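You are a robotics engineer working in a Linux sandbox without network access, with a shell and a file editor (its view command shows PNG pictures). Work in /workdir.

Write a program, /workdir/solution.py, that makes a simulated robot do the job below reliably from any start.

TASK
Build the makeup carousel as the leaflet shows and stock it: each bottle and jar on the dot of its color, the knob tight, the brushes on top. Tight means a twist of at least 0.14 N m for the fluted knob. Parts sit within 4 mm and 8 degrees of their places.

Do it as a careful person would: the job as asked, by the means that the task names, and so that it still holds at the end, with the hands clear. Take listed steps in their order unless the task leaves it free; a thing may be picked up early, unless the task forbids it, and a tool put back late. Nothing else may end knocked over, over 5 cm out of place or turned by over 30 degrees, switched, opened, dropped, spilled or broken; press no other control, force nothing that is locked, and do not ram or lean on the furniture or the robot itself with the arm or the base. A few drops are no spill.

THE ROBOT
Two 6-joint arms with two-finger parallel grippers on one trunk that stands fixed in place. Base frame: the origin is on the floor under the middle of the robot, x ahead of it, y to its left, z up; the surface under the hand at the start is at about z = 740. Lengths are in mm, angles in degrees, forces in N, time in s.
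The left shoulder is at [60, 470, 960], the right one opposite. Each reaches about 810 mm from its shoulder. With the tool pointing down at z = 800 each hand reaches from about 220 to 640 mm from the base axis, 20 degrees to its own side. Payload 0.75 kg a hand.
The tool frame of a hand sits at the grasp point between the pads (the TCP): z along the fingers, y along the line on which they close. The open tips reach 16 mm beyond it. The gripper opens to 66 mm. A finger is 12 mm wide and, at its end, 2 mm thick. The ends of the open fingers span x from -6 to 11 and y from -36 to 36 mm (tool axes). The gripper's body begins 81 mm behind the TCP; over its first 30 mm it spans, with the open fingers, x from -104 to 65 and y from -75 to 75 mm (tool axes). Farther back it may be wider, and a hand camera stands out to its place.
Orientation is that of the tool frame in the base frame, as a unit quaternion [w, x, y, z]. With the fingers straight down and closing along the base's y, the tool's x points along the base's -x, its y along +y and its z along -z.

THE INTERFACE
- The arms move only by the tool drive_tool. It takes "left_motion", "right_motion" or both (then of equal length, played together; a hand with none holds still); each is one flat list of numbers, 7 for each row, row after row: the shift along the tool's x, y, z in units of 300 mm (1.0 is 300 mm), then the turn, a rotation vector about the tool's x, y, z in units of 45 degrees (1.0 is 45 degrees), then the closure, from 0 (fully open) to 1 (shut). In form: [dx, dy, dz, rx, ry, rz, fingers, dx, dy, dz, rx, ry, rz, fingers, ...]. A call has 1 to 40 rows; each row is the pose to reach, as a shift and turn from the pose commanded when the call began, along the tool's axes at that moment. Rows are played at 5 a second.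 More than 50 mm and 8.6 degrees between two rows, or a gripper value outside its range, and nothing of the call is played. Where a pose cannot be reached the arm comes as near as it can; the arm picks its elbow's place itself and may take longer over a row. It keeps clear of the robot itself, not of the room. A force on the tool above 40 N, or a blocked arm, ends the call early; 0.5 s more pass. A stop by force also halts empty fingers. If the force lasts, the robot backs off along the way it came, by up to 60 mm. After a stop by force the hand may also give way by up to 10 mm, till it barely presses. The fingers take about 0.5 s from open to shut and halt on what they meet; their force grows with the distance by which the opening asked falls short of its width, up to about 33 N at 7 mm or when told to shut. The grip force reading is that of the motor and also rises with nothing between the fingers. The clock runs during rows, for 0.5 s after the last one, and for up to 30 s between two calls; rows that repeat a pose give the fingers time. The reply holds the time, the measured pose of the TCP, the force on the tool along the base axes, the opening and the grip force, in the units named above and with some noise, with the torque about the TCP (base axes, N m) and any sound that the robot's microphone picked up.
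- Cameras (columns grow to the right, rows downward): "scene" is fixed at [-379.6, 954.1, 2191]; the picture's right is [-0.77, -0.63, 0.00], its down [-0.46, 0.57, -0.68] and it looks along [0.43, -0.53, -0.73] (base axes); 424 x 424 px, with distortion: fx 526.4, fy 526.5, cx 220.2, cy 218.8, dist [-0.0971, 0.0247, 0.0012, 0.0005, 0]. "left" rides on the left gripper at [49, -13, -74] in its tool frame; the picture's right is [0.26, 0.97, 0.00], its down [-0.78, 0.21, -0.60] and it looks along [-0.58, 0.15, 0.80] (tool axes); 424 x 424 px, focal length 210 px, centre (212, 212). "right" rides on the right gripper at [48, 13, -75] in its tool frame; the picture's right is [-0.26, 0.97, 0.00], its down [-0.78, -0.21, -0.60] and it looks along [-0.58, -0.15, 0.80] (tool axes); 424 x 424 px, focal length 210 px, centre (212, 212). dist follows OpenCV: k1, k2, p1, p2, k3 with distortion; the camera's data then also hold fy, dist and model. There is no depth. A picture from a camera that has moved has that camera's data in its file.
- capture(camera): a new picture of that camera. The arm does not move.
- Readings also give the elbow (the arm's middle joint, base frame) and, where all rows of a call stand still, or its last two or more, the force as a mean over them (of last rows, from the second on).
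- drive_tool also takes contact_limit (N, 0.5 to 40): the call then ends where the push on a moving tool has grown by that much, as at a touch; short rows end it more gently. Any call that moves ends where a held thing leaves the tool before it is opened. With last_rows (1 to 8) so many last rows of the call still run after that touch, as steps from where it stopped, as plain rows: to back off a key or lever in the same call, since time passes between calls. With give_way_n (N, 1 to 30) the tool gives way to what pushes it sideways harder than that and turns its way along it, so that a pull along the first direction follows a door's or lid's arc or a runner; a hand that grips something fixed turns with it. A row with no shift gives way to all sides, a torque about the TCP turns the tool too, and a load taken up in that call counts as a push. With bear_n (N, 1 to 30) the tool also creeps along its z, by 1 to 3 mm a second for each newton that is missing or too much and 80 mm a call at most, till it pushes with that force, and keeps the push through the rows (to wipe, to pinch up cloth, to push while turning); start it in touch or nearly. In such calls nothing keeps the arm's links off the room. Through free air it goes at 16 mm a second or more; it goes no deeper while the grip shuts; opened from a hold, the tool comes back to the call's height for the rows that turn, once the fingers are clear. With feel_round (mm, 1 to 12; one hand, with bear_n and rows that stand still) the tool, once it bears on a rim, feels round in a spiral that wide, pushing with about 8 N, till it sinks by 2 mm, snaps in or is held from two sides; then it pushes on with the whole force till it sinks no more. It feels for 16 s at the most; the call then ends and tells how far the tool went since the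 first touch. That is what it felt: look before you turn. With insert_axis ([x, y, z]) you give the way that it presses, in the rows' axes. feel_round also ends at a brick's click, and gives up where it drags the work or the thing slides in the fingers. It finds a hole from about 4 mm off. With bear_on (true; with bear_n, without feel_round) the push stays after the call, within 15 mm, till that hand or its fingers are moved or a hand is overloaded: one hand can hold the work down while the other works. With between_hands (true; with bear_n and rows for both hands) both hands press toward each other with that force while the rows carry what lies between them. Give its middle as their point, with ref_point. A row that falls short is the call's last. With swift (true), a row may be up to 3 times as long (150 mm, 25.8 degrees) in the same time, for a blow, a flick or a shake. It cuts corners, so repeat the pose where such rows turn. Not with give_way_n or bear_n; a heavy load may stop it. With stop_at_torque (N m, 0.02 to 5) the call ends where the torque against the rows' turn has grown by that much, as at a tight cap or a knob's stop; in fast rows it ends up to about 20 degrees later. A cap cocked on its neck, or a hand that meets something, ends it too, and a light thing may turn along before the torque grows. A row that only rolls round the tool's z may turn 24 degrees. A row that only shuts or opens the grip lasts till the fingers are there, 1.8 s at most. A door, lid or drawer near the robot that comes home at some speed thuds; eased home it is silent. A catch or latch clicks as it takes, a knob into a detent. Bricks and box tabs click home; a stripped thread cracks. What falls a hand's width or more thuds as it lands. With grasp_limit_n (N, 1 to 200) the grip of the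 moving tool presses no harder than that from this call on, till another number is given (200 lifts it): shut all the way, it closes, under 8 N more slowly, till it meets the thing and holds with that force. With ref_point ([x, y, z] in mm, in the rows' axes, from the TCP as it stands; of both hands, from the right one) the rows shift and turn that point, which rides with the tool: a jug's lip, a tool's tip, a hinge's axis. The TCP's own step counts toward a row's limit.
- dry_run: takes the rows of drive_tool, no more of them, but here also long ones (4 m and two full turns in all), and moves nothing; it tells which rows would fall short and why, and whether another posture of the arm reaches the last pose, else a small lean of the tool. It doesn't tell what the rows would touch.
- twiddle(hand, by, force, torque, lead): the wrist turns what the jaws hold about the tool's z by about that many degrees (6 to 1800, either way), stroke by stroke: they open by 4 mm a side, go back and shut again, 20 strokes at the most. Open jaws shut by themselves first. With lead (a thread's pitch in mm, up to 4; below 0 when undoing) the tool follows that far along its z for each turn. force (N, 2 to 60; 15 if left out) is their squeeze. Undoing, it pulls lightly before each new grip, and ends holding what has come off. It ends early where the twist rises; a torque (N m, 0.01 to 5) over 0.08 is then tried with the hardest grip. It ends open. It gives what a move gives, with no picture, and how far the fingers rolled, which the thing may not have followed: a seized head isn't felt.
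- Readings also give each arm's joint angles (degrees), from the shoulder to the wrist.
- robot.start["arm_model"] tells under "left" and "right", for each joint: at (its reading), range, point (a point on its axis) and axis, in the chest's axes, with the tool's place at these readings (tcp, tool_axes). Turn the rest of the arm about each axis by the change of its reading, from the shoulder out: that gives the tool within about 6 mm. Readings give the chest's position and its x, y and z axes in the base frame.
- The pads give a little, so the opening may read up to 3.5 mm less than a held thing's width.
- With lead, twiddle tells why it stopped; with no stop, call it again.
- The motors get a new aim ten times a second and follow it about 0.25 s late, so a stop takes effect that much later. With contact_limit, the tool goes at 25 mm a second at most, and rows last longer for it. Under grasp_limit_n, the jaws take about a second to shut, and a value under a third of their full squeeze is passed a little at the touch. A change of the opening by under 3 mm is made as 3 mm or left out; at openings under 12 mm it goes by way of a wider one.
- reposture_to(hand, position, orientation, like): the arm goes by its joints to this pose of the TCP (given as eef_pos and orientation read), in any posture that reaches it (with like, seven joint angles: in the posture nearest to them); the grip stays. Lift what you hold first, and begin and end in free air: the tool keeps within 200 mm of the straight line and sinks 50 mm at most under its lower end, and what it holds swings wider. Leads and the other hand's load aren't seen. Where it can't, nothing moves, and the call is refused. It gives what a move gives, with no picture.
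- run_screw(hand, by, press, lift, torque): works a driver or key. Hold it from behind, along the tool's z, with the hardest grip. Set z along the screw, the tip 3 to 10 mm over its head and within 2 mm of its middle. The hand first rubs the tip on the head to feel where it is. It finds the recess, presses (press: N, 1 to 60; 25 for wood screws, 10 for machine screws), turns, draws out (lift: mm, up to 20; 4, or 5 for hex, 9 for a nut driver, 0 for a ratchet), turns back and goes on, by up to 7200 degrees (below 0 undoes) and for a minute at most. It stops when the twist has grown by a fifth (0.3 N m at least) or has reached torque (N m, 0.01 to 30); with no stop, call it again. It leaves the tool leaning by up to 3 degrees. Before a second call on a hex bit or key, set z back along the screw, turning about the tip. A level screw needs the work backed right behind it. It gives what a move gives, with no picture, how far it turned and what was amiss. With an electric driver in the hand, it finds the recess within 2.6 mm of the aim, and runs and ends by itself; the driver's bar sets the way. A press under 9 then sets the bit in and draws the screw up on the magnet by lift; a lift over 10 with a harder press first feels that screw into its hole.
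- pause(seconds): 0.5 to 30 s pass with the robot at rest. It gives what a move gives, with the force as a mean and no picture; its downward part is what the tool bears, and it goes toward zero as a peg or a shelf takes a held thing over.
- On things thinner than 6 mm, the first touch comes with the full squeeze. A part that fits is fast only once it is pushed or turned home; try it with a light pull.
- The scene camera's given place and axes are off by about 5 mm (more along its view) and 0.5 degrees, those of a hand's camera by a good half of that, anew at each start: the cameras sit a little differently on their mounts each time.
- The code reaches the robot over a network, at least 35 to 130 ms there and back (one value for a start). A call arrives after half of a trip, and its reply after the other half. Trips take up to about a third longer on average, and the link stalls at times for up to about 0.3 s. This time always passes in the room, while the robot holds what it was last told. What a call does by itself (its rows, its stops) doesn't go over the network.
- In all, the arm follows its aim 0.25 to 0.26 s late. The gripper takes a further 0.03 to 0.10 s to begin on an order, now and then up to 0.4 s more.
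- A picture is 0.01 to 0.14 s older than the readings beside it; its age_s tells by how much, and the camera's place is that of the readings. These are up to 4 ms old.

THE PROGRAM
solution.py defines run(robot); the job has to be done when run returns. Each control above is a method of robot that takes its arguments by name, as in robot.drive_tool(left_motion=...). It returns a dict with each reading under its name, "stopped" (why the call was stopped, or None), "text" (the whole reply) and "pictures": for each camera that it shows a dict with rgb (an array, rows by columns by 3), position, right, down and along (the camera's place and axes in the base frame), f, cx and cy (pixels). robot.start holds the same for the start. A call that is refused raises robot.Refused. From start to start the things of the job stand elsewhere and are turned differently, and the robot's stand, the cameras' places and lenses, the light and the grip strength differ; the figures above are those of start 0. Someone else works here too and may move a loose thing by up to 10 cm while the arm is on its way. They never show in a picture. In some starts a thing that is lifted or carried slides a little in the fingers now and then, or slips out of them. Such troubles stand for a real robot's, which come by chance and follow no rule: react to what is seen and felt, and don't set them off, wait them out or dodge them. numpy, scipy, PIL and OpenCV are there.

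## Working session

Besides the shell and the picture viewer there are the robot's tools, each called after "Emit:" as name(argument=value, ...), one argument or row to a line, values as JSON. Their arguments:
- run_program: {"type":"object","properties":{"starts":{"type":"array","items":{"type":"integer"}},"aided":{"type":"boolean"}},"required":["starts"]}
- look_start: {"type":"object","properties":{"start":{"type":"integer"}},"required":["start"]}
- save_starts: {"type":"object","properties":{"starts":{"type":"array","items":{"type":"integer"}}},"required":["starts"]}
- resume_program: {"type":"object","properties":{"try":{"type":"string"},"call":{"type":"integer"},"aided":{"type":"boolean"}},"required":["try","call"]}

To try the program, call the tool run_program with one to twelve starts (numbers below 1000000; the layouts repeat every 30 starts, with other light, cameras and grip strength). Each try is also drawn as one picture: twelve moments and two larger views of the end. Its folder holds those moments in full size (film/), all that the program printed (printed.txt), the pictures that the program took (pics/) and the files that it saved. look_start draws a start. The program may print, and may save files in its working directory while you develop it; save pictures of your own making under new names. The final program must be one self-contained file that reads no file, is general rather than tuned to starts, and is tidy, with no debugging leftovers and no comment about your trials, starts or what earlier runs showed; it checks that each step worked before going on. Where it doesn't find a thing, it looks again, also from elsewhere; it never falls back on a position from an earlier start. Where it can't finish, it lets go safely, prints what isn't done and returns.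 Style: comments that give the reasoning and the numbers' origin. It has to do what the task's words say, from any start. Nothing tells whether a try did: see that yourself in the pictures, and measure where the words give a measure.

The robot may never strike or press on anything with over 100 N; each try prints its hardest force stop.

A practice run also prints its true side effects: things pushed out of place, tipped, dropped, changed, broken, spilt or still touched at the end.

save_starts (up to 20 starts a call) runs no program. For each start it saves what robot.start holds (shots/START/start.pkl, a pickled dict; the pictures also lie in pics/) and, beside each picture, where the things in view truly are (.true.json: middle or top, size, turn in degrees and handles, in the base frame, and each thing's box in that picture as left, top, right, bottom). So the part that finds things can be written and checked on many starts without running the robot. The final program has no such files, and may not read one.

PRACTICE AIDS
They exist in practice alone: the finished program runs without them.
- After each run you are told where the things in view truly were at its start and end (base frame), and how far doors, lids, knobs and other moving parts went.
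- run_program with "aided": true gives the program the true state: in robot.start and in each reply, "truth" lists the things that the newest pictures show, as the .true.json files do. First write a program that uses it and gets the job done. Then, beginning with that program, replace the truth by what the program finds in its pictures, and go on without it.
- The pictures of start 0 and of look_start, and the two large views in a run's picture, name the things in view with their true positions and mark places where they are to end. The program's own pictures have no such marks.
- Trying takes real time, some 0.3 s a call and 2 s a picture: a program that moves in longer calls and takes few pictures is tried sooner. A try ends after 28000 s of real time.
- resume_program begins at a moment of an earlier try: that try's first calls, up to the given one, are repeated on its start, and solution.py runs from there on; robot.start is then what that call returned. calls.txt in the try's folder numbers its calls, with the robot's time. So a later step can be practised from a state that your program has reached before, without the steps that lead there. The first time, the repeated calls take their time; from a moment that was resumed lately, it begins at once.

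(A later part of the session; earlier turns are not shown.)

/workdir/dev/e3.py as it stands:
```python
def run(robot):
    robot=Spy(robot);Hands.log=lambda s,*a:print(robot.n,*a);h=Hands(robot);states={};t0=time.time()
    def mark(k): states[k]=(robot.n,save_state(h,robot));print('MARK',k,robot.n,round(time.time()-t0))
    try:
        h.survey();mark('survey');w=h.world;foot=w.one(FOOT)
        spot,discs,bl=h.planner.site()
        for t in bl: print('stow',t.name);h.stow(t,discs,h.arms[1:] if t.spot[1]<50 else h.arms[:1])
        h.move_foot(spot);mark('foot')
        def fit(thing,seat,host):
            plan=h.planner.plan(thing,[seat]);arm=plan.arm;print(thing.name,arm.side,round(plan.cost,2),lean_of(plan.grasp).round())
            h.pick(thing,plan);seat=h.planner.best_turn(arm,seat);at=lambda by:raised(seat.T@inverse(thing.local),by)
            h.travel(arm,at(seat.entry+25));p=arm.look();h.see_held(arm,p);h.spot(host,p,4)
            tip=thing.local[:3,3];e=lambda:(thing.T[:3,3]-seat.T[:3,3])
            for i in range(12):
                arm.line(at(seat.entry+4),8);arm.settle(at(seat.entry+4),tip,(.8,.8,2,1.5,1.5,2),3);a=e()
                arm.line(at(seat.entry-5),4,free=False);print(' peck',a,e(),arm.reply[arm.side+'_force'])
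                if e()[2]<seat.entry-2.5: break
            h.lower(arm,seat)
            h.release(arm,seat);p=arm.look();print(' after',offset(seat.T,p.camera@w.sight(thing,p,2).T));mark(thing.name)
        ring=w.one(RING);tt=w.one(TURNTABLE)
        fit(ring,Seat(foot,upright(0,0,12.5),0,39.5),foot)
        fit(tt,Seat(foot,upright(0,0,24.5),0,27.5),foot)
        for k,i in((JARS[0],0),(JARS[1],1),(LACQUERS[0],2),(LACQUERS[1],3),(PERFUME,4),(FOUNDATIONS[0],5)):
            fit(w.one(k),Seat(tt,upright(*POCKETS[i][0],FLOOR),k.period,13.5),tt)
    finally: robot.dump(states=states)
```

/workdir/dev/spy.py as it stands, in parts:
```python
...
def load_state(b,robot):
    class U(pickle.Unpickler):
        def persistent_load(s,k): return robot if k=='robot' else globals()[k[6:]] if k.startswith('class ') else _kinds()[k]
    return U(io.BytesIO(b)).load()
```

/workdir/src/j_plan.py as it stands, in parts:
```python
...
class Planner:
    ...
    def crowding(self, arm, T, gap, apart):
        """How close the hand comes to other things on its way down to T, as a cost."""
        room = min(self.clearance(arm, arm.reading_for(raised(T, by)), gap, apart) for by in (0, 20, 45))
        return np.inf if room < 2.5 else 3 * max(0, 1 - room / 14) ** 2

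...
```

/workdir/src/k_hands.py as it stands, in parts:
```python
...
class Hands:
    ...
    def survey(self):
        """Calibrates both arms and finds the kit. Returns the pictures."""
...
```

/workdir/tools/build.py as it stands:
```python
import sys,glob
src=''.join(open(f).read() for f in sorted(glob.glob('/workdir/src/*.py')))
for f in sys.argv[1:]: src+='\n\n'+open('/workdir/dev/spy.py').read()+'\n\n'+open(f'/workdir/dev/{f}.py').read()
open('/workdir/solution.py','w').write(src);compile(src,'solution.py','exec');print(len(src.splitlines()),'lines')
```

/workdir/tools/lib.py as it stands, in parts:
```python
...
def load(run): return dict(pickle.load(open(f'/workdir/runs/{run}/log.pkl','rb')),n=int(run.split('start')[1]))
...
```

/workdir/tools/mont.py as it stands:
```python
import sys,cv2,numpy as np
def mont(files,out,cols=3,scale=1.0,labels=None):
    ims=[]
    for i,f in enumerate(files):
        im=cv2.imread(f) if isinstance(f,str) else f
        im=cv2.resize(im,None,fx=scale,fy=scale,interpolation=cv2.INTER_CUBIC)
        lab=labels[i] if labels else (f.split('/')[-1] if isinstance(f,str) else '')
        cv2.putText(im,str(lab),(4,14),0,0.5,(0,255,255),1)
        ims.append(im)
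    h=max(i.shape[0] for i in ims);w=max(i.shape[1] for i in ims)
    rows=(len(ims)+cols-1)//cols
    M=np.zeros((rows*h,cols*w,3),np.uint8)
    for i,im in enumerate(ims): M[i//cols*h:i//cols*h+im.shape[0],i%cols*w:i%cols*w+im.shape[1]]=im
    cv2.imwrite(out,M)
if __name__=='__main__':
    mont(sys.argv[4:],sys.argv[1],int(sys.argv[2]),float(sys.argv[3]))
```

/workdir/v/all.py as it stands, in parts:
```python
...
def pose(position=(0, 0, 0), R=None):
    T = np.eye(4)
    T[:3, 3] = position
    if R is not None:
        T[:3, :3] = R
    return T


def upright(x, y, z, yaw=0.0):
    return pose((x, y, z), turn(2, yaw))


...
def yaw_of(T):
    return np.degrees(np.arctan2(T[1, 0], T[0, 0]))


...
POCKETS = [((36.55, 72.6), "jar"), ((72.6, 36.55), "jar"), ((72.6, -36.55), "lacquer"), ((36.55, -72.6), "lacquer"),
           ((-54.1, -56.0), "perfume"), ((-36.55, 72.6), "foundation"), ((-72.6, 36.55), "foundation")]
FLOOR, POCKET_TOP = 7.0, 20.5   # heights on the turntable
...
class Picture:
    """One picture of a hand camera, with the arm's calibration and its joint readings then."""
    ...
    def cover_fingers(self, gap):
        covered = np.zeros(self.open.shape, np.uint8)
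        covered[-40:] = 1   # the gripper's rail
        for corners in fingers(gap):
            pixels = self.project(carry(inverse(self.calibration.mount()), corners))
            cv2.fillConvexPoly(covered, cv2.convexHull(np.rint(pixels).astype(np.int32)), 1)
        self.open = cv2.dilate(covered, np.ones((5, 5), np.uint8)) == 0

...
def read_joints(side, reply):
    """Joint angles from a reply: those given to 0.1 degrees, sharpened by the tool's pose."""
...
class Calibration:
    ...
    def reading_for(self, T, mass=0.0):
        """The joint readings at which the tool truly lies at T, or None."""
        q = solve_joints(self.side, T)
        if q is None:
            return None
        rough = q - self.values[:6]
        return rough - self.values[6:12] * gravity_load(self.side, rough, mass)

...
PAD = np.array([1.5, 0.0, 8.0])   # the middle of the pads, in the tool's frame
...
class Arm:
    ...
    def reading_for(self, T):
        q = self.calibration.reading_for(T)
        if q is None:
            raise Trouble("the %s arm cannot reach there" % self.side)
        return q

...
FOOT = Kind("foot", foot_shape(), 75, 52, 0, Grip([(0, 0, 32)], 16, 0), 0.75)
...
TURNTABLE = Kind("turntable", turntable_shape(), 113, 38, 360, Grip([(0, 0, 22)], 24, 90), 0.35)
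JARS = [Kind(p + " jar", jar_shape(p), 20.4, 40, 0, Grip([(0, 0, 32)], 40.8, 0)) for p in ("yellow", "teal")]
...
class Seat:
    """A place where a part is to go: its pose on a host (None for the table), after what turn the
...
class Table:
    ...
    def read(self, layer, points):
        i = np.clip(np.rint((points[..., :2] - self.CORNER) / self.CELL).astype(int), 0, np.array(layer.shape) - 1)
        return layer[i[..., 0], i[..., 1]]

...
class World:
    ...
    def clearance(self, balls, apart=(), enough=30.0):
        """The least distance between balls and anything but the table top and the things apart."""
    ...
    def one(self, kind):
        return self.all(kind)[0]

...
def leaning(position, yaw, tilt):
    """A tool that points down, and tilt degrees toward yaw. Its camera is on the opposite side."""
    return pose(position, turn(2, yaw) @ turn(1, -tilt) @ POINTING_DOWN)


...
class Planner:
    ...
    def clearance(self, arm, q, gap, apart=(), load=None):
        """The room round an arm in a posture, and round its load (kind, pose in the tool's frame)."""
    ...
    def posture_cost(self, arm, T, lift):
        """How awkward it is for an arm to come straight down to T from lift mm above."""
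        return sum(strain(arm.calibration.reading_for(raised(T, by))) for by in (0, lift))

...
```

```bash
cd /workdir; cat runs/016_start7/printed.txt | cut -c1-150
```

```text
MARK survey 49 75
stow yellow jar
52 spot yellow jar [-0.03  1.25 -0.05] 0.71 0.65
54 spot yellow jar [-0.24 -0.08 -0.13] 0.73 0.66
59 grip 39.7 [-0.48  1.19 -0.16 -0.44  0.19  0.09]
63 held [-0.53  0.11  0.16  0.26 -1.39 -0.4 ] 0.91 0.51
63 held [-0.78  0.01  1.07  0.47 -1.34 -0.52] 0.94 0.51
65 lowered 2 0.8 [-8.3, 2.5, 11.6]
66 lowered 4 0.5 [-3.5, 0.2, 22.8]
stow brush
73 spot brush [ 0.08 -0.45 -0.02] 0.97 0.42
75 spot brush [ 0.2  -0.1  -0.04] 0.87 0.47
81 grip 32.9 [-1.42  0.53  0.8  -0.14 -0.04  0.01]
84 held [-1.23 -0.12 -0.05 -0.2  -0.21 -0.04] 0.91 0.42
84 held [-0.18 -0.44 -3.78 -0.4  -0.57 -0.02] 0.95 0.41
86 lowered 2 0.0 [-1.9, 1.2, 8.0]
92 spot foot [ 0.6  -0.38  0.25] 0.86 0.79
94 spot foot [2.05 0.4  0.4 ] 0.71 0.63
100 grip 15.4 [-0.07 -0.02  0.83 -0.06  0.23  0.26]
101 lifted [424.16  48.29 745.26] [-0.02 -4.2  -0.28  0.49 -0.18 -0.01]
102 carried [333.4  -30.76 763.38] [-0.37 -0.22 -0.37  0.68 -0.46 -0.52]
103 lowered 2 1.2 [1.4, -1.5, -1.0]
104 lowered 4 0.2 [0.4, -0.4, 2.0]
107 spot foot [-0.12  0.72  0.31] 0.75 0.57
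MARK foot 107 156
Traceback (most recent call last):
  File "solution.py", line 1677, in run
    fit(ring,Seat(foot,upright(0,0,12.5),0,39.5),foot)
    ~~~^^^^^^^^^^^^^^^^^^^^^^^^^^^^^^^^^^^^^^^^^^^^^^^
  File "solution.py", line 1666, in fit
    plan=h.planner.plan(thing,[seat]);arm=plan.arm;print(thing.name,arm.side,round(plan.cost,2),lean_of(plan.grasp).round())
                                          ^^^^^^^^
AttributeError: 'NoneType' object has no attribute 'arm'
```

```bash
cd /workdir; sed -i 's/gap, apart) for by in (0, 20, 45))/gap, apart) for by in (3, 22, 45))/' src/j_plan.py
cat >> dev/spy.py <<'E'
def resume(robot,run,key):
    n,b=pickle.load(open(f'/workdir/runs/{run}/log.pkl','rb'))['states'][key];robot.base=n
    return load_state(b,robot)
E
python3 - <<'E'
s=open('dev/e3.py').read()
a=s.index("        h.survey()");b=s.index("        def fit")
s=s[:a]+"        h=resume(robot,'016_start7','foot');w=h.world;foot=w.one(FOOT)\n"+s[b:]
open('dev/e4.py','w').write(s)
E
python3 tools/build.py e4
```

```text
1681 lines
```

Emit:
resume_program(
  try="016_start7",
  call=107,
  aided=true,
)

```text
start 7: the program crashed; ended at 321 s after 58 calls; force stops 0; side effects: none; picture: runs/017_start7/film.png
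truly, at the start (base frame, mm): carousel foot middle [425.0, 47.0, 766.0], turned -71.0 degrees; glide ring middle [399.0, -121.0, 746.0], turned -58.0 degrees; big turntable middle [465.0, 392.0, 759.0], turned -164.0 degrees; nail lacquer middle [244.0, -393.0, 777.0], turned 179.0 degrees; nail lacquer middle [373.0, -419.0, 777.0], turned 89.0 degrees; balm jar middle [278.0, -216.0, 760.0], turned -48.0 degrees; balm jar middle [277.0, -53.0, 760.0], turned -126.0 degrees; foundation bottle middle [467.0, -453.0, 781.0], turned -69.0 degrees; foundation bottle middle [572.0, 151.0, 781.0], turned -144.0 degrees; perfume bottle middle [398.0, -243.0, 779.0], turned 176.0 degrees; grooved column middle [254.0, 163.0, 801.0], turned 26.0 degrees; divider middle [468.0, -303.0, 794.0], turned -3.0 degrees; divider middle [467.0, -331.0, 794.0], turned 177.0 degrees; divider middle [465.0, -359.0, 794.0], turned -3.0 degrees; divider middle [464.0, -387.0, 794.0], turned 177.0 degrees; top deck middle [569.0, -159.0, 750.0], turned -7.0 degrees
truly, at the end (base frame, mm): big turntable middle [328.0, -33.0, 785.0], turned -151.0 degrees; nail lacquer middle [244.0, -393.0, 777.0], turned 179.0 degrees; nail lacquer middle [373.0, -419.0, 777.0], turned 89.0 degrees; balm jar middle [278.0, -216.0, 760.0], turned -48.0 degrees; balm jar middle [343.0, -519.0, 760.0], turned -30.0 degrees; foundation bottle middle [467.0, -453.0, 781.0], turned -69.0 degrees; foundation bottle middle [572.0, 151.0, 781.0], turned -144.0 degrees; perfume bottle middle [398.0, -243.0, 779.0], turned 176.0 degrees; grooved column middle [254.0, 163.0, 801.0], turned 26.0 degrees; divider middle [468.0, -303.0, 794.0], turned -3.0 degrees; divider middle [467.0, -331.0, 794.0], turned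 177.0 degrees; divider middle [465.0, -359.0, 794.0], turned -3.0 degrees; divider middle [464.0, -387.0, 794.0], turned 177.0 degrees; top deck middle [569.0, -159.0, 750.0], turned -7.0 degrees; kabuki brush middle [489.0, 201.0, 775.0], turned 165.0 degrees; kabuki brush middle [389.0, 199.0, 775.0], turned -54.0 degrees
glide ring left 3.58 144.0
111 spot glide ring [ 0.45 -1.62  0.  ] 1.0 0.25
113 spot glide ring [ 0.01 -0.41  0.14] 0.81 0.77
120 grip 53.2 [-1.1   0.39 -1.18 -0.14 -0.09 -0.13]
123 held [-0.3   0.06 -0.24 -0.02 -0.41  0.1 ] 0.72 0.62
123 held [ 0.19  0.01 -1.48 -0.05  0.23  0.2 ] 0.79 0.61
123 spot foot [-5.28 -3.59  0.27] 0.55 0.38
 peck [ 0.78  0.04 43.81] [ 0.79 -1.56 37.69] [-7.3, 9.3, 6.0]
 peck [ 0.47 -0.95 43.52] [-0.9   0.28 35.84] [1.4, -1.4, 3.0]
134 lowered 2 1.6 [-9.7, 15.0, 7.8]
135 lowered 4 1.8 [0.2, 6.0, 11.3]
136 lowered 7 1.8 [1.9, 3.9, 14.5]
 after [ 0.74  1.97  1.55 -1.21 -0.14  0.94]
MARK glide ring 139 48
turntable left 0.37 170.0
142 spot turntable [-0.35 -0.21 -0.7 ] 0.92 0.72
144 spot turntable [ 0.37 -0.24 -0.73] 0.88 0.48
151 grip 23.5 [-0.47  0.96 -0.02 -0.13 -0.16  0.42]
154 held [ 0.24  0.01  0.66  0.15  0.27 -0.38] 0.79 0.24
154 held [ 0.18  0.    0.92  0.03  0.2  -0.39] 0.8 0.24
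154 spot foot [0. 0. 0.] 0.0 0.0
 peck [ 1.73  1.31 33.1 ] [ 2.71  0.84 22.69] [0.7, -0.7, 4.1]
160 lowered 2 11.7 [-5.6, 11.3, 17.2]
161 lowered 4 11.2 [-4.9, 10.9, 19.1]
162 lowered 7 10.0 [-5.5, 11.9, 17.9]
 after [-3.29  0.68  0.71 -0.06 -0.02 -0.97]
MARK turntable 165 90
Traceback (most recent call last):
  File "solution.py", line 1680, in run
    fit(w.one(k),Seat(tt,upright(*POCKETS[i][0],FLOOR),k.period,13.5),tt)
    ~~~^^^^^^^^^^^^^^^^^^^^^^^^^^^^^^^^^^^^^^^^^^^^^^^^^^^^^^^^^^^^^^^^^^
  File "solution.py", line 1666, in fit
    plan=h.planner.plan(thing,[seat]);arm=plan.arm;print(thing.name,arm.side,round(plan.cost,2),lean_of(plan.grasp).round())
                                          ^^^^^^^^
AttributeError: 'NoneType' object has no attribute 'arm'
```

```bash
cd /workdir/tools; cat >> lib.py <<'E'
exec(open('/workdir/dev/spy.py').read())
def state(run,key): return load_state(load(run)['states'][key][1],None)
def shots(run,h=None):
    """{call number: Picture} with the calibration of the run's last state"""
    L=load(run);h=h or load_state(list(L['states'].values())[-1][1],None);cal={a.side:a.calibration for a in h.arms};out={};last=L['log'][0][2]
    for i,(n,kw,r) in enumerate(L['log']):
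        if n=='capture':
            s=kw['camera'];p=Picture(r['pictures'][s],cal[s],read_joints(s,last));p.gap=last[s+'_finger_gap'];p.cover_fingers(p.gap);out[i+L['base']]=p
        elif 'time' in r and 'left_eef_pos' in r: last=r
    return out
def bgr(p): return p.rgb[...,::-1].astype('u1').copy()
E
cat > t9.py <<'E'
from lib import *
h=state('017_start7','turntable');w=h.world;pl=h.planner;tt=w.one(TURNTABLE);jar=w.one(JARS[0]);R=h.arms[1]
seat=Seat(tt,upright(*POCKETS[0][0],FLOOR),0,13.5);print(seat.T[:3,3],jar.T[:3,3],h.arms[0].T[:3,3])
for yaw in(0,60,120):
    T=seat.T@leaning((0,0,32),yaw-yaw_of(seat.T),10)@pose(-PAD);print(pl.posture_cost(R,T,110),pl.clearance(R,R.reading_for(T),50,[jar]))
S=shots('017_start7');print(list(S))
mont([bgr(p) for p in S.values()],'/workdir/v/a.png',4,1,labels=list(S))
E
python3 t9.py
```

```text
[ 330.36 -116.24  771.5 ] [ 343.2  -519.61  740.  ] [329.63 -34.12 850.64]
0.0 -28.75831286821822
0.0 -24.664769246087282
0.0 -28.512451303739503
[111, 113, 123, 139, 142, 144, 154, 165]
```

View /workdir/v/a.png

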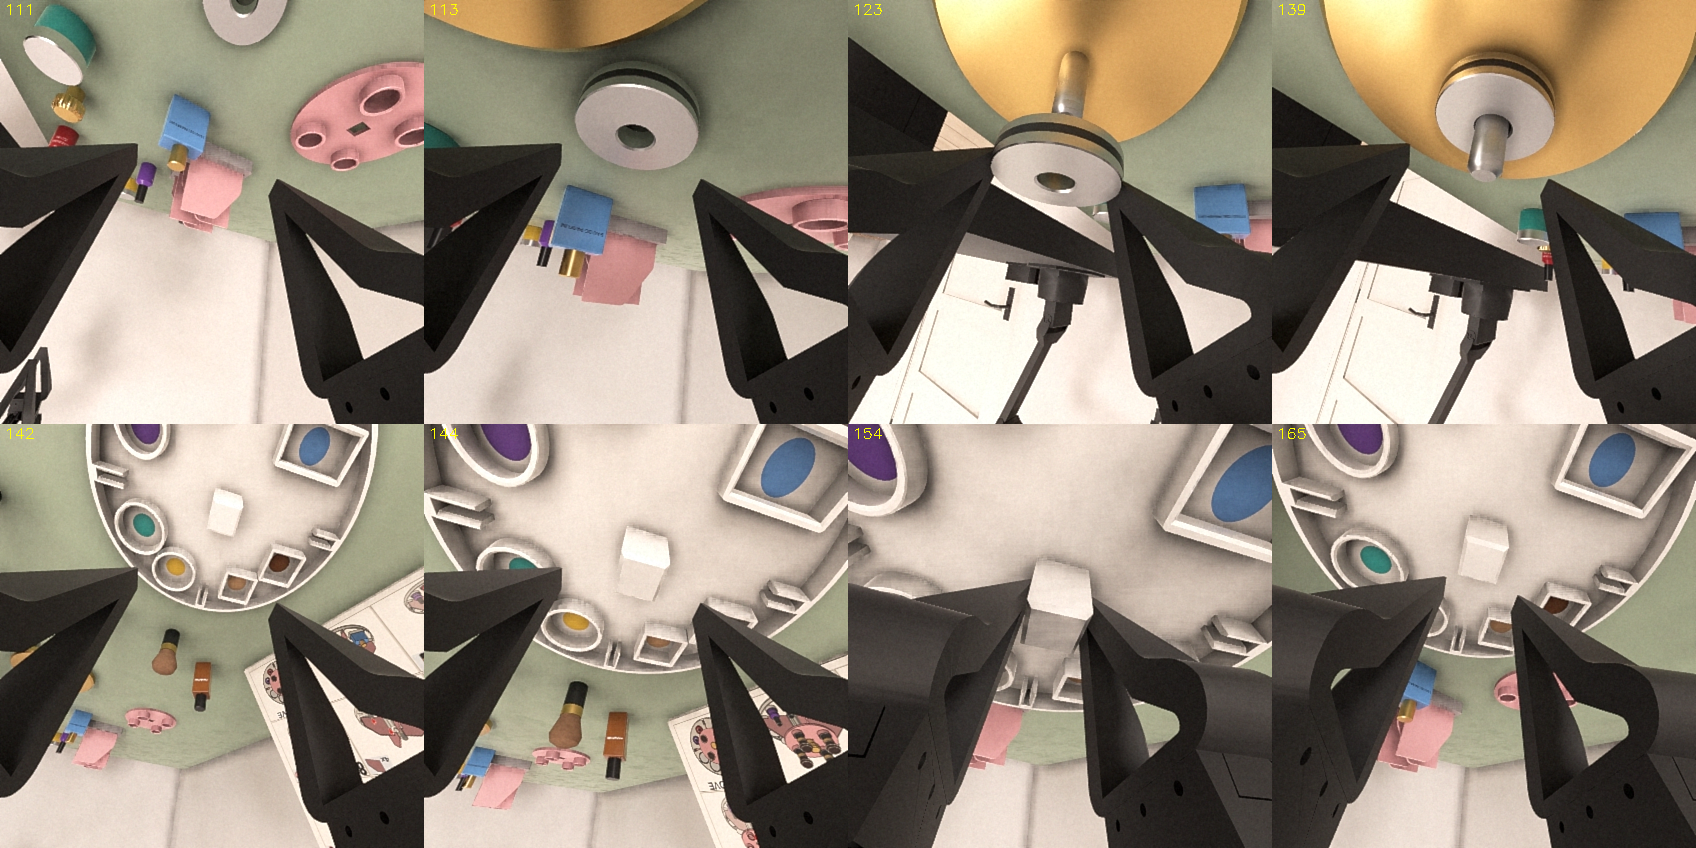

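```bash
cd /workdir && ls -la . src dev tools && wc -l src/*.py
```

```text
.:
total 124
drwxr-xr-x 10 agent agent  4096 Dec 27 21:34 .
drwxr-xr-x 22 root  root   4096 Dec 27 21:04 ..
drwxr-xr-x  2 agent agent  4096 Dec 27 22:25 dev
drwxr-xr-x  2 agent agent  4096 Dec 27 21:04 pics
drwxr-xr-x 31 agent agent  4096 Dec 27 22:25 runs
drwxr-xr-x 32 agent agent  4096 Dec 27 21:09 shots
-rw-r--r--  1 agent agent 77860 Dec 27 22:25 solution.py
drwxr-xr-x  2 agent agent  4096 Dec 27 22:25 src
drwxr-xr-x  3 agent agent  4096 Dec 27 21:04 start0
drwxr-xr-x  2 agent agent  4096 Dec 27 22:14 tools
drwxr-xr-x  2 agent agent  4096 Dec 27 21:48 v

dev:
total 32
drwxr-xr-x  2 agent agent 4096 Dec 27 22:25 .
drwxr-xr-x 10 agent agent 4096 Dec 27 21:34 ..
-rw-r--r--  1 agent agent 3225 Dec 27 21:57 e1.py
-rw-r--r--  1 agent agent 1031 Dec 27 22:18 e2.py
-rw-r--r--  1 agent agent 1753 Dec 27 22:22 e3.py
-rw-r--r--  1 agent agent 1584 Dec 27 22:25 e4.py
-rw-r--r--  1 agent agent 1398 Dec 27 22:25 spy.py
-rw-r--r--  1 agent agent  756 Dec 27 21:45 survey.py

src:
total 100
drwxr-xr-x  2 agent agent  4096 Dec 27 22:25 .
drwxr-xr-x 10 agent agent  4096 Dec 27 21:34 ..
-rw-r--r--  1 agent agent  2491 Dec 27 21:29 a_head.py
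-rw-r--r--  1 agent agent  5977 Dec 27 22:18 b_shape.py
-rw-r--r--  1 agent agent  6876 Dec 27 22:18 c_parts.py
-rw-r--r--  1 agent agent  9942 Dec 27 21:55 d_view.py
-rw-r--r--  1 agent agent  4070 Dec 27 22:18 e_kin.py
-rw-r--r--  1 agent agent  4197 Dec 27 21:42 f_cal.py
-rw-r--r--  1 agent agent  6079 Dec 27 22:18 g_arm.py
-rw-r--r--  1 agent agent  9676 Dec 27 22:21 h_find.py
-rw-r--r--  1 agent agent  8140 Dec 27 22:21 i_world.py
-rw-r--r--  1 agent agent 10192 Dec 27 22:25 j_plan.py
-rw-r--r--  1 agent agent  7234 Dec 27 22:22 k_hands.py

tools:
total 372
drwxr-xr-x  2 agent agent   4096 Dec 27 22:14 .
drwxr-xr-x 10 agent agent   4096 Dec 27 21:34 ..
-rw-r--r--  1 agent agent   3731 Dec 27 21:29 ba.py
-rw-r--r--  1 agent agent   4053 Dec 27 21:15 base0.py
-rw-r--r--  1 agent agent    320 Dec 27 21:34 build.py
-rw-r--r--  1 agent agent    388 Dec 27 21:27 cal16left.pkl
-rw-r--r--  1 agent agent 133192 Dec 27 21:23 cal_008_start16.pkl
-rw-r--r--  1 agent agent 133085 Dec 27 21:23 cal_008_start18.pkl
-rw-r--r--  1 agent agent   2533 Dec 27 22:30 lib.py
-rw-r--r--  1 agent agent   1208 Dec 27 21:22 m_cal.py
-rw-r--r--  1 agent agent   1951 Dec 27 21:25 m_cp.py
-rw-r--r--  1 agent agent   2344 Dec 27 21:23 m_err.py
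-rw-r--r--  1 agent agent   3635 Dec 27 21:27 m_err2.py
-rw-r--r--  1 agent agent   2210 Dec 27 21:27 m_parts.py
-rw-r--r--  1 agent agent   3309 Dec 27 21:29 m_parts2.py
-rw-r--r--  1 agent agent   2201 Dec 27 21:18 m_tt.py
-rw-r--r--  1 agent agent   1168 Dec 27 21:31 maps.py
-rw-r--r--  1 agent agent    782 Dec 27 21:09 mont.py
-rw-r--r--  1 agent agent    765 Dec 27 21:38 t1.py
-rw-r--r--  1 agent agent   1731 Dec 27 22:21 t10.py
-rw-r--r--  1 agent agent   2734 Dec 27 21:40 t2.py
-rw-r--r--  1 agent agent   1287 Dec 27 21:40 t3.py
-rw-r--r--  1 agent agent   2359 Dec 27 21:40 t4.py
-rw-r--r--  1 agent agent   1085 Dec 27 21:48 t5.py
-rw-r--r--  1 agent agent    761 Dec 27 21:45 t6.py
-rw-r--r--  1 agent agent    534 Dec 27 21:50 t7.py
-rw-r--r--  1 agent agent   2456 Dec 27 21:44 t8.py
-rw-r--r--  1 agent agent    497 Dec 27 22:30 t9.py
-rw-r--r--  1 agent agent   1021 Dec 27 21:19 tt.pkl
   99 src/a_head.py
  128 src/b_shape.py
  198 src/c_parts.py
  188 src/d_view.py
   87 src/e_kin.py
   88 src/f_cal.py
  132 src/g_arm.py
  170 src/h_find.py
  176 src/i_world.py
  196 src/j_plan.py
  164 src/k_hands.py
 1626 total
```

```bash
cd /workdir && cat src/a_head.py src/b_shape.py src/c_parts.py
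```

```text
"""Builds and stocks the makeup carousel.

Units are mm, degrees and N. Poses are 4x4 matrices in the base frame unless a name says
otherwise; a part's own frame has its origin in the middle of its underside, z up.
"""
import collections
import functools
import itertools

import cv2
import numpy as np
from scipy.spatial.transform import Rotation

TABLE_Z = 740.0
UP = np.array([0.0, 0.0, 1.0])


# ------------------------------------------------------------------------------ geometry

def turn(axis, degrees):
    """Rotation matrix about axis 0, 1 or 2."""
    c, s = np.cos(np.radians(degrees)), np.sin(np.radians(degrees))
    i, j = (axis + 1) % 3, (axis + 2) % 3
    R = np.eye(3)
    R[i, i], R[i, j], R[j, i], R[j, j] = c, -s, s, c
    return R


def pose(position=(0, 0, 0), R=None):
    T = np.eye(4)
    T[:3, 3] = position
    if R is not None:
        T[:3, :3] = R
    return T


def upright(x, y, z, yaw=0.0):
    return pose((x, y, z), turn(2, yaw))


def inverse(T):
    return pose(-T[:3, :3].T @ T[:3, 3], T[:3, :3].T)


def carry(T, points):
    return np.asarray(points, float) @ T[:3, :3].T + T[:3, 3]


def nudge(d):
    """The pose for a shift d[:3] and a rotation vector d[3:] in degrees."""
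    return pose(d[:3], cv2.Rodrigues(np.radians(np.asarray(d[3:], float)))[0])


def offset(A, B):
    """The d for which A @ nudge(d) is B."""
    D = inverse(A) @ B
    return np.r_[D[:3, 3], Rotation.from_matrix(D[:3, :3]).as_rotvec(degrees=True)]


def transfer(T):
    """The matrix that turns a nudge of the frame T into the same nudge of the frame T is given in."""
    R, (x, y, z) = T[:3, :3], np.radians(T[:3, 3])
    return np.block([[R, np.array([[0, -z, y], [z, 0, -x], [-y, x, 0]]) @ R], [np.zeros((3, 3)), R]])


def firmness(spreads, about=np.eye(4)):
    """Inverse covariance of a part's pose, from six spreads that hold in the frame `about` of it."""
    A = transfer(inverse(about)) / np.array(spreads, float)[:, None]
    return A.T @ A


def shifted(T, by):
    return pose(by) @ T


def yaw_of(T):
    return np.degrees(np.arctan2(T[1, 0], T[0, 0]))


def lean_of(T):
    return np.degrees(np.arccos(np.clip(T[2, 2], -1, 1)))


def wrap(angle, period=360.0):
    return (angle + period / 2) % period - period / 2


def heading(v):
    return np.degrees(np.arctan2(v[1], v[0]))


def norm(v):
    return float(np.linalg.norm(v))


def unit(v):
    v = np.asarray(v, float)
    return v / np.maximum(np.linalg.norm(v, axis=-1, keepdims=True), 1e-9)


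# -------------------------------------------------------------------------------- shapes

# What is known of the colour on the inner side of an edge, as a direction in RGB.
CUES = collections.defaultdict(lambda: (0, 0, 0), white=(1, 1, 1), black=(-1, -1, -1), red=(1, -1, 0),
                               pink=(1, -1, 0), teal=(-1, 1, 0), blue=(-1, 0, 1), purple=(0, -1, 1),
                               **dict.fromkeys(("gold", "yellow", "tan", "brown", "bristle"), (1, 0, -1)))


class Shape:
    """A part as the camera sees it: points on its edges, and painted solids that can hide them."""

    def __init__(self, spacing=1.93):
        self.spacing = spacing
        self.marks = np.zeros((0, 9))   # point, tangent (the inner side on its left), cue
        self.flanks = []
        self.solids = []

    def _mark(self, points, tangents, paint):
        columns = np.broadcast_arrays(points, tangents, np.array(CUES[paint], float))
        self.marks = np.vstack([self.marks, np.hstack(columns)])

    def line(self, a, b, paint=None):
        a, b = np.array(a, float), np.array(b, float)
        n = max(1, round(norm(b - a) / self.spacing))
        self._mark(a + np.outer((np.arange(n) + 0.5) / n, b - a), unit(b - a), paint)

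    def loop(self, corners, z, paint=None, hole=False):
        corners = list(corners[::-1] if hole else corners)
        for a, b in zip(corners, corners[1:] + corners[:1]):
            self.line((*a, z), (*b, z), paint)

    def circle(self, r, z, paint=None, at=(0, 0), hole=False):
        n = max(10, round(2 * np.pi * r / self.spacing))
        a = np.arange(n) * 2 * np.pi / n
        ring = np.c_[np.cos(a), np.sin(a), 0 * a]
        self._mark(ring * r + (*at, z), np.cross(UP, ring) * (-1 if hole else 1), paint)

    def flank(self, r0, z0, r1, z1, paint=None, at=(0, 0)):
        """The outline of a cone's or cylinder's side, which moves with the viewpoint."""
        self.flanks.append((r0, z0, r1, z1, CUES[paint], np.array([*at, 0.0])))

    def solid(self, paint, outer, bore=None):
        self.solids.append((paint, outer, bore))

    def barrel(self, paint, r, z0, z1, at=(0, 0), bore=None):
        self.flank(r, z0, r, z1, paint, at)
        self.solid(paint, prism(polygon(r, at), z0, z1), bore and prism(polygon(bore * 1.01, at), z0 - 1, z1 + 1))

    def block(self, paint, corners, z0, z1):
        self.loop(corners, z1)
        for c in corners:
            self.line((*c, z0), (*c, z1))
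        self.solid(paint, prism(corners, z0, z1))

    def edges(self, eye):
        """All edge points for a viewpoint in the part's frame, hidden ones included."""
        marks = [self.marks]
        for r0, z0, r1, z1, cue, at in self.flanks:
            e = eye - at
            slope = (r1 - r0) / (z1 - z0)
            spread = np.arccos(np.clip((r0 + slope * (e[2] - z0)) / max(norm(e[:2]), 1e-6), -1, 1))
            n = max(1, round((z1 - z0) / self.spacing))
            t = (np.arange(n)[:, None] + 0.5) / n
            for way in (1, -1):
                angle = np.arctan2(e[1], e[0]) + way * spread
                out = np.array([np.cos(angle), np.sin(angle), 0])
                a, b = at + out * r0 + UP * z0, at + out * r1 + UP * z1
                # Seen from inside the cone's shadow, the side has no outline.
                tangent = unit(b - a) * way * (0.15 < spread < np.pi - 0.15)
                marks.append(np.hstack(np.broadcast_arrays(a + t * (b - a), tangent, np.array(cue, float))))
        return np.vstack(marks)

    def cast(self, points, eye, margin=0.0):
        """For each point, the solid that the eye sees on the way to it (-1 for none) and how far
        that is along the way from the point (0) to the eye (1)."""
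        which, where = np.full(len(points), -1), np.zeros(len(points))
        for k, (_, outer, bore) in enumerate(self.solids):
            near, far = crossing(outer, points, eye, -margin)
            i = np.flatnonzero(far > near)
            if bore is not None and len(i):
                enter, leave = crossing(bore, points[i], eye, margin)
                far[i] = np.where(leave < far[i], far[i], np.minimum(enter, far[i]))
            seen = far > np.maximum(near, where)
            which[seen], where[seen] = k, far[seen]
        return which, where

    def hides(self, points, eye):
        return self.cast(points, eye, 0.2)[0] >= 0

    def distance(self, points):
        """How far each point lies outside the part, at the least."""
        return np.min([outside(outer, points) if bore is None else
                       np.maximum(outside(outer, points), -outside(bore, points))
                       for _, outer, bore in self.solids], 0)


def polygon(r, at=(0, 0)):
    n = 24 if r < 40 else 48
    a = np.arange(n) * 2 * np.pi / n
    return np.c_[np.cos(a), np.sin(a)] * r + at


def rectangle(length, width, at=(0, 0), yaw=0):
    corners = np.array([(-1, -1), (1, -1), (1, 1), (-1, 1)]) * (length / 2, width / 2) + at
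    return corners @ turn(2, yaw)[:2, :2].T


def prism(corners, z0, z1, R=np.eye(3)):
    """A convex prism as rows (normal, distance) of its faces; corners run anticlockwise."""
    corners = np.asarray(corners, float)
    sides = unit(np.roll(corners, -1, 0) - corners)
    normals = np.c_[sides[:, 1], -sides[:, 0], 0 * sides[:, 0]]
    distances = np.r_[(normals[:, :2] * corners).sum(1), z1, -z0]
    return np.c_[np.vstack([normals, UP, -UP]) @ R.T, distances]


def outside(faces, points):
    return (points @ faces[:, :3].T - faces[:, 3]).max(1)


def crossing(faces, points, eye, margin):
    """From where to where (0 to 1) the way from each point to the eye is inside a convex solid."""
    start = points @ faces[:, :3].T - faces[:, 3] - margin
    fall = start - (faces[:, :3] @ eye - faces[:, 3] - margin)
    t = start / np.where(np.abs(fall) < 1e-9, 1e-9, fall)
    entering = fall > -1e-9
    return np.where(entering, t, 0).max(1).clip(0), np.where(entering, 1, t).min(1).clip(None, 1)


# --------------------------------------------------------------------------------- parts
# All sizes were measured in close-up pictures of the hand cameras.

def foot_shape():
    s = Shape(2.93)
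    s.circle(72.3, 12.5)
    s.circle(75, 9, "gold")
    s.solid("gold", prism(polygon(72.3), 0, 12.5))
    s.barrel("steel", 8, 12.5, 49)
    s.circle(5.4, 52)
    return s


def ring_shape():
    s = Shape()
    s.barrel("steel", 28, 0, 12, bore=8.55)
    s.circle(28, 0)
    s.circle(28, 12)
    s.circle(8.55, 12, hole=True)
    return s


# The turntable's pockets: the middle, the kind of thing that fits, and the pocket's turn.
POCKETS = [((36.55, 72.6), "jar"), ((72.6, 36.55), "jar"), ((72.6, -36.55), "lacquer"), ((36.55, -72.6), "lacquer"),
           ((-54.1, -56.0), "perfume"), ((-36.55, 72.6), "foundation"), ((-72.6, 36.55), "foundation")]
FLOOR, POCKET_TOP = 7.0, 20.5   # heights on the turntable


def turntable_shape():
    s = Shape(2.93)
    s.circle(113, 21.8, "white")
    s.circle(109.56, 21.8, "white", hole=True)
    s.solid("white", prism(polygon(113), 0, 21.8), prism(polygon(109.9), FLOOR - 0.5, 99))
    for at, kind in POCKETS:
        if kind in ("jar", "lacquer"):
            inner, outer = (20.55, 23.72) if kind == "jar" else (15.52, 18.62)
            s.circle(outer, POCKET_TOP, "white", at)
            s.circle(inner, POCKET_TOP, "white", at, hole=True)
            outer, inner = polygon(outer, at), polygon(inner * 1.01, at)
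        else:
            sizes = ((48.3, 25.6), (54.75, 32.56)) if kind == "perfume" else ((29.6, 29.6), (36.8, 36.8))
            inner, outer = (rectangle(*size, at) for size in sizes)
            s.loop(outer, POCKET_TOP, "white")
            s.loop(inner, POCKET_TOP, "white", hole=True)
        s.solid("white", prism(outer, FLOOR, POCKET_TOP), prism(inner, 0, 99))
        s.circle(10.87, FLOOR, "black", at)
    for yaw, y in itertools.product(range(0, 360, 90), (4.8, -4.8)):
        wall = rectangle(23.7, 1.63, (97.7, y), yaw)
        s.loop(wall, 21.9, "white")
        s.solid("white", prism(wall, FLOOR, 21.9))
    s.loop(rectangle(24, 24), 35.5)
    s.solid("white", prism(rectangle(24, 24), FLOOR, 35.5))
    return s


def jar_shape(paint):
    s = Shape()
    s.barrel(paint, 20, 1, 28.5)
    s.circle(20, 1, paint)
    s.circle(20.2, 28.5)
    s.barrel(None, 20.4, 28.5, 39.5)   # the lid's side mirrors whatever is near
    s.solid("steel", prism(polygon(20.4), 39.5, 40))
    s.circle(20.4, 40)
    return s


def lacquer_shape(paint):
    s = Shape()
    s.barrel(paint, 15, 1, 37)
    s.circle(15, 1, paint)
    s.circle(15, 37)
    s.solid(paint, prism(polygon(11), 37, 40))
    s.barrel("black", 8.08, 41.7, 74)
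    s.circle(8.08, 41.7, "black")
    s.circle(8.08, 74)
    return s


def bottle_shape(paint, length, width, shoulder, cap, top):
    s = Shape()
    s.block(paint, rectangle(length, width), 1, shoulder)
    s.loop(rectangle(length, width), 1, paint)
    s.barrel(cap, 9.47, shoulder, top)
    s.circle(9.47, top)
    return s


def column_shape():
    s = Shape()
    s.block("white", rectangle(32, 32), 0, 103)
    s.loop(rectangle(32, 32), 0)
    s.block("white", rectangle(16, 16), 103, 107)
    s.barrel("steel", 4, 107, 122)
    s.circle(4, 122)
    for yaw, y in itertools.product(range(0, 360, 90), (3.9, -3.9)):
        s.block("white", rectangle(7, 3.2, (19.5, y), yaw), 0, 98)
    return s


PLATE = np.array([(-44, 0), (44, 0), (44, 50), (7.9, 100), (-44, 100)], float)   # x and z; tall side at -x


def add_divider(s, T=np.eye(4)):
    for y in (-2, 2):
        corners = carry(T, np.insert(PLATE, 1, y, axis=1))
        for a, b in zip(corners, np.roll(corners, -1, 0)):
            s.line(a, b)
    faces = prism(PLATE, -2, 2, T[:3, :3] @ turn(0, 90))
    faces[:, 3] += faces[:, :3] @ T[:3, 3]
    s.solid("pink", faces)
    return s


RACK_SLOTS = [upright(0, 42 - 28 * i, 4, 180 * i) for i in range(4)]


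def rack_shape(dividers=()):
    s = Shape(2.93)
    s.block("rack", rectangle(104.3, 116.4), 0, 19.75)
    s.loop(rectangle(104.3, 116.4), 0)
    for T in dividers:
        add_divider(s, T)
    return s


CUPS = [47.2 * turn(2, 45 + 90 * i)[:2, 0] for i in range(4)]
DECK_FLOOR = 6.6


def deck_shape():
    s = Shape(2.93)
    s.circle(70, 0, "pink")
    s.circle(70, DECK_FLOOR)
    s.loop(rectangle(16.8, 16.8), DECK_FLOOR, hole=True)
    s.solid("pink", prism(polygon(70), 0, DECK_FLOOR), prism(rectangle(16.8, 16.8), -1, 9))
    for at in CUPS:
        s.barrel("pink", 15, DECK_FLOOR, 20, at, bore=12.7)
        s.circle(15, 20, at=at)
        s.circle(12.7, 20, at=at, hole=True)
    return s


def knob_shape():
    s = Shape(1.47)
    s.barrel(None, 8.7, 0, 20.7)   # the hub and the flutes mirror whatever is near
    s.circle(8.7, 0)
    s.barrel(None, 14.8, 20.7, 34)
    s.circle(14.8, 20.7)
    s.solid("gold", prism(polygon(11.9), 34, 36.7))
    s.circle(11.9, 36.7)
    return s


def brush_shape():
    s = Shape()
    s.barrel("black", 11.3, 0, 30)
    s.circle(11.3, 0, "black")
    s.barrel(None, 11.85, 30, 40)   # the ferrule mirrors whatever is near
    s.flank(11.85, 40, 17.4, 62.5, "bristle")
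    s.circle(17.4, 62.5, "bristle")
    for r, z0, z1 in ((13, 40, 52), (15.5, 52, 61), (17.4, 61, 63.5), (13.5, 63.5, 69)):
        s.solid("bristle", prism(polygon(r), z0, z1))
    return s


# A finger's corners in the tool's frame, y counted from half the gap: the four of its tip,
# then the same four at its root (near the camera or far, inner or outer).
FINGER = np.array([(7.1, 0.6, 17.1), (-2.8, 0.6, 17.1), (7.1, 3.6, 17.1), (-2.8, 3.6, 17.1),
                   (23, 7.9, -54), (-29, 7.9, -54), (20.6, 36.7, -54), (-29, 30, -54)])


def fingers(gap):
    return [(FINGER + (0, gap / 2, 0)) * (1, way, 1) for way in (1, -1)]


def fingers_shape(gap):
    """The edges with which the open fingers stand out against the room."""
    s = Shape(1.47)
    for way, c in zip((1, -1), fingers(gap)):
        run = [c[2] + 0.38 * (c[6] - c[2]), c[2], c[0], c[1], c[1] + 0.8 * (c[5] - c[1])][::way]
        for a, b in zip(run, run[1:]):
            if norm(a - b) > 5:
                s.line(a, b, "black")
    return s


@functools.cache
def hand_balls(side, gap):
    """Balls (middle and radius, in the tool's frame) that fill a hand, up to its wrist."""
    share = np.linspace(0, 1, 12)[:, None, None] ** 1.5
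    edges = np.vstack([(c[:4] + share * (c[4:] - c[:4])).reshape(-1, 3) for c in fingers(gap)])
    body = ([(0, y, -83, 23) for y in np.linspace(-56, 56, 7)]   # the rail
            + [(x, way * (gap / 2 + 20), -54, 17) for x in (-12, 8) for way in (1, -1)]   # the fingers' roots
            + [(54, 13 * MIRROR[side], -80, 16), (-80, -8, -120, 28), (-80, 8, -120, 28)]   # cameras
            + [(0, 0, z, 38) for z in (-125, -160, -200)])
    return np.vstack([np.c_[edges, np.zeros(len(edges))], body])
```

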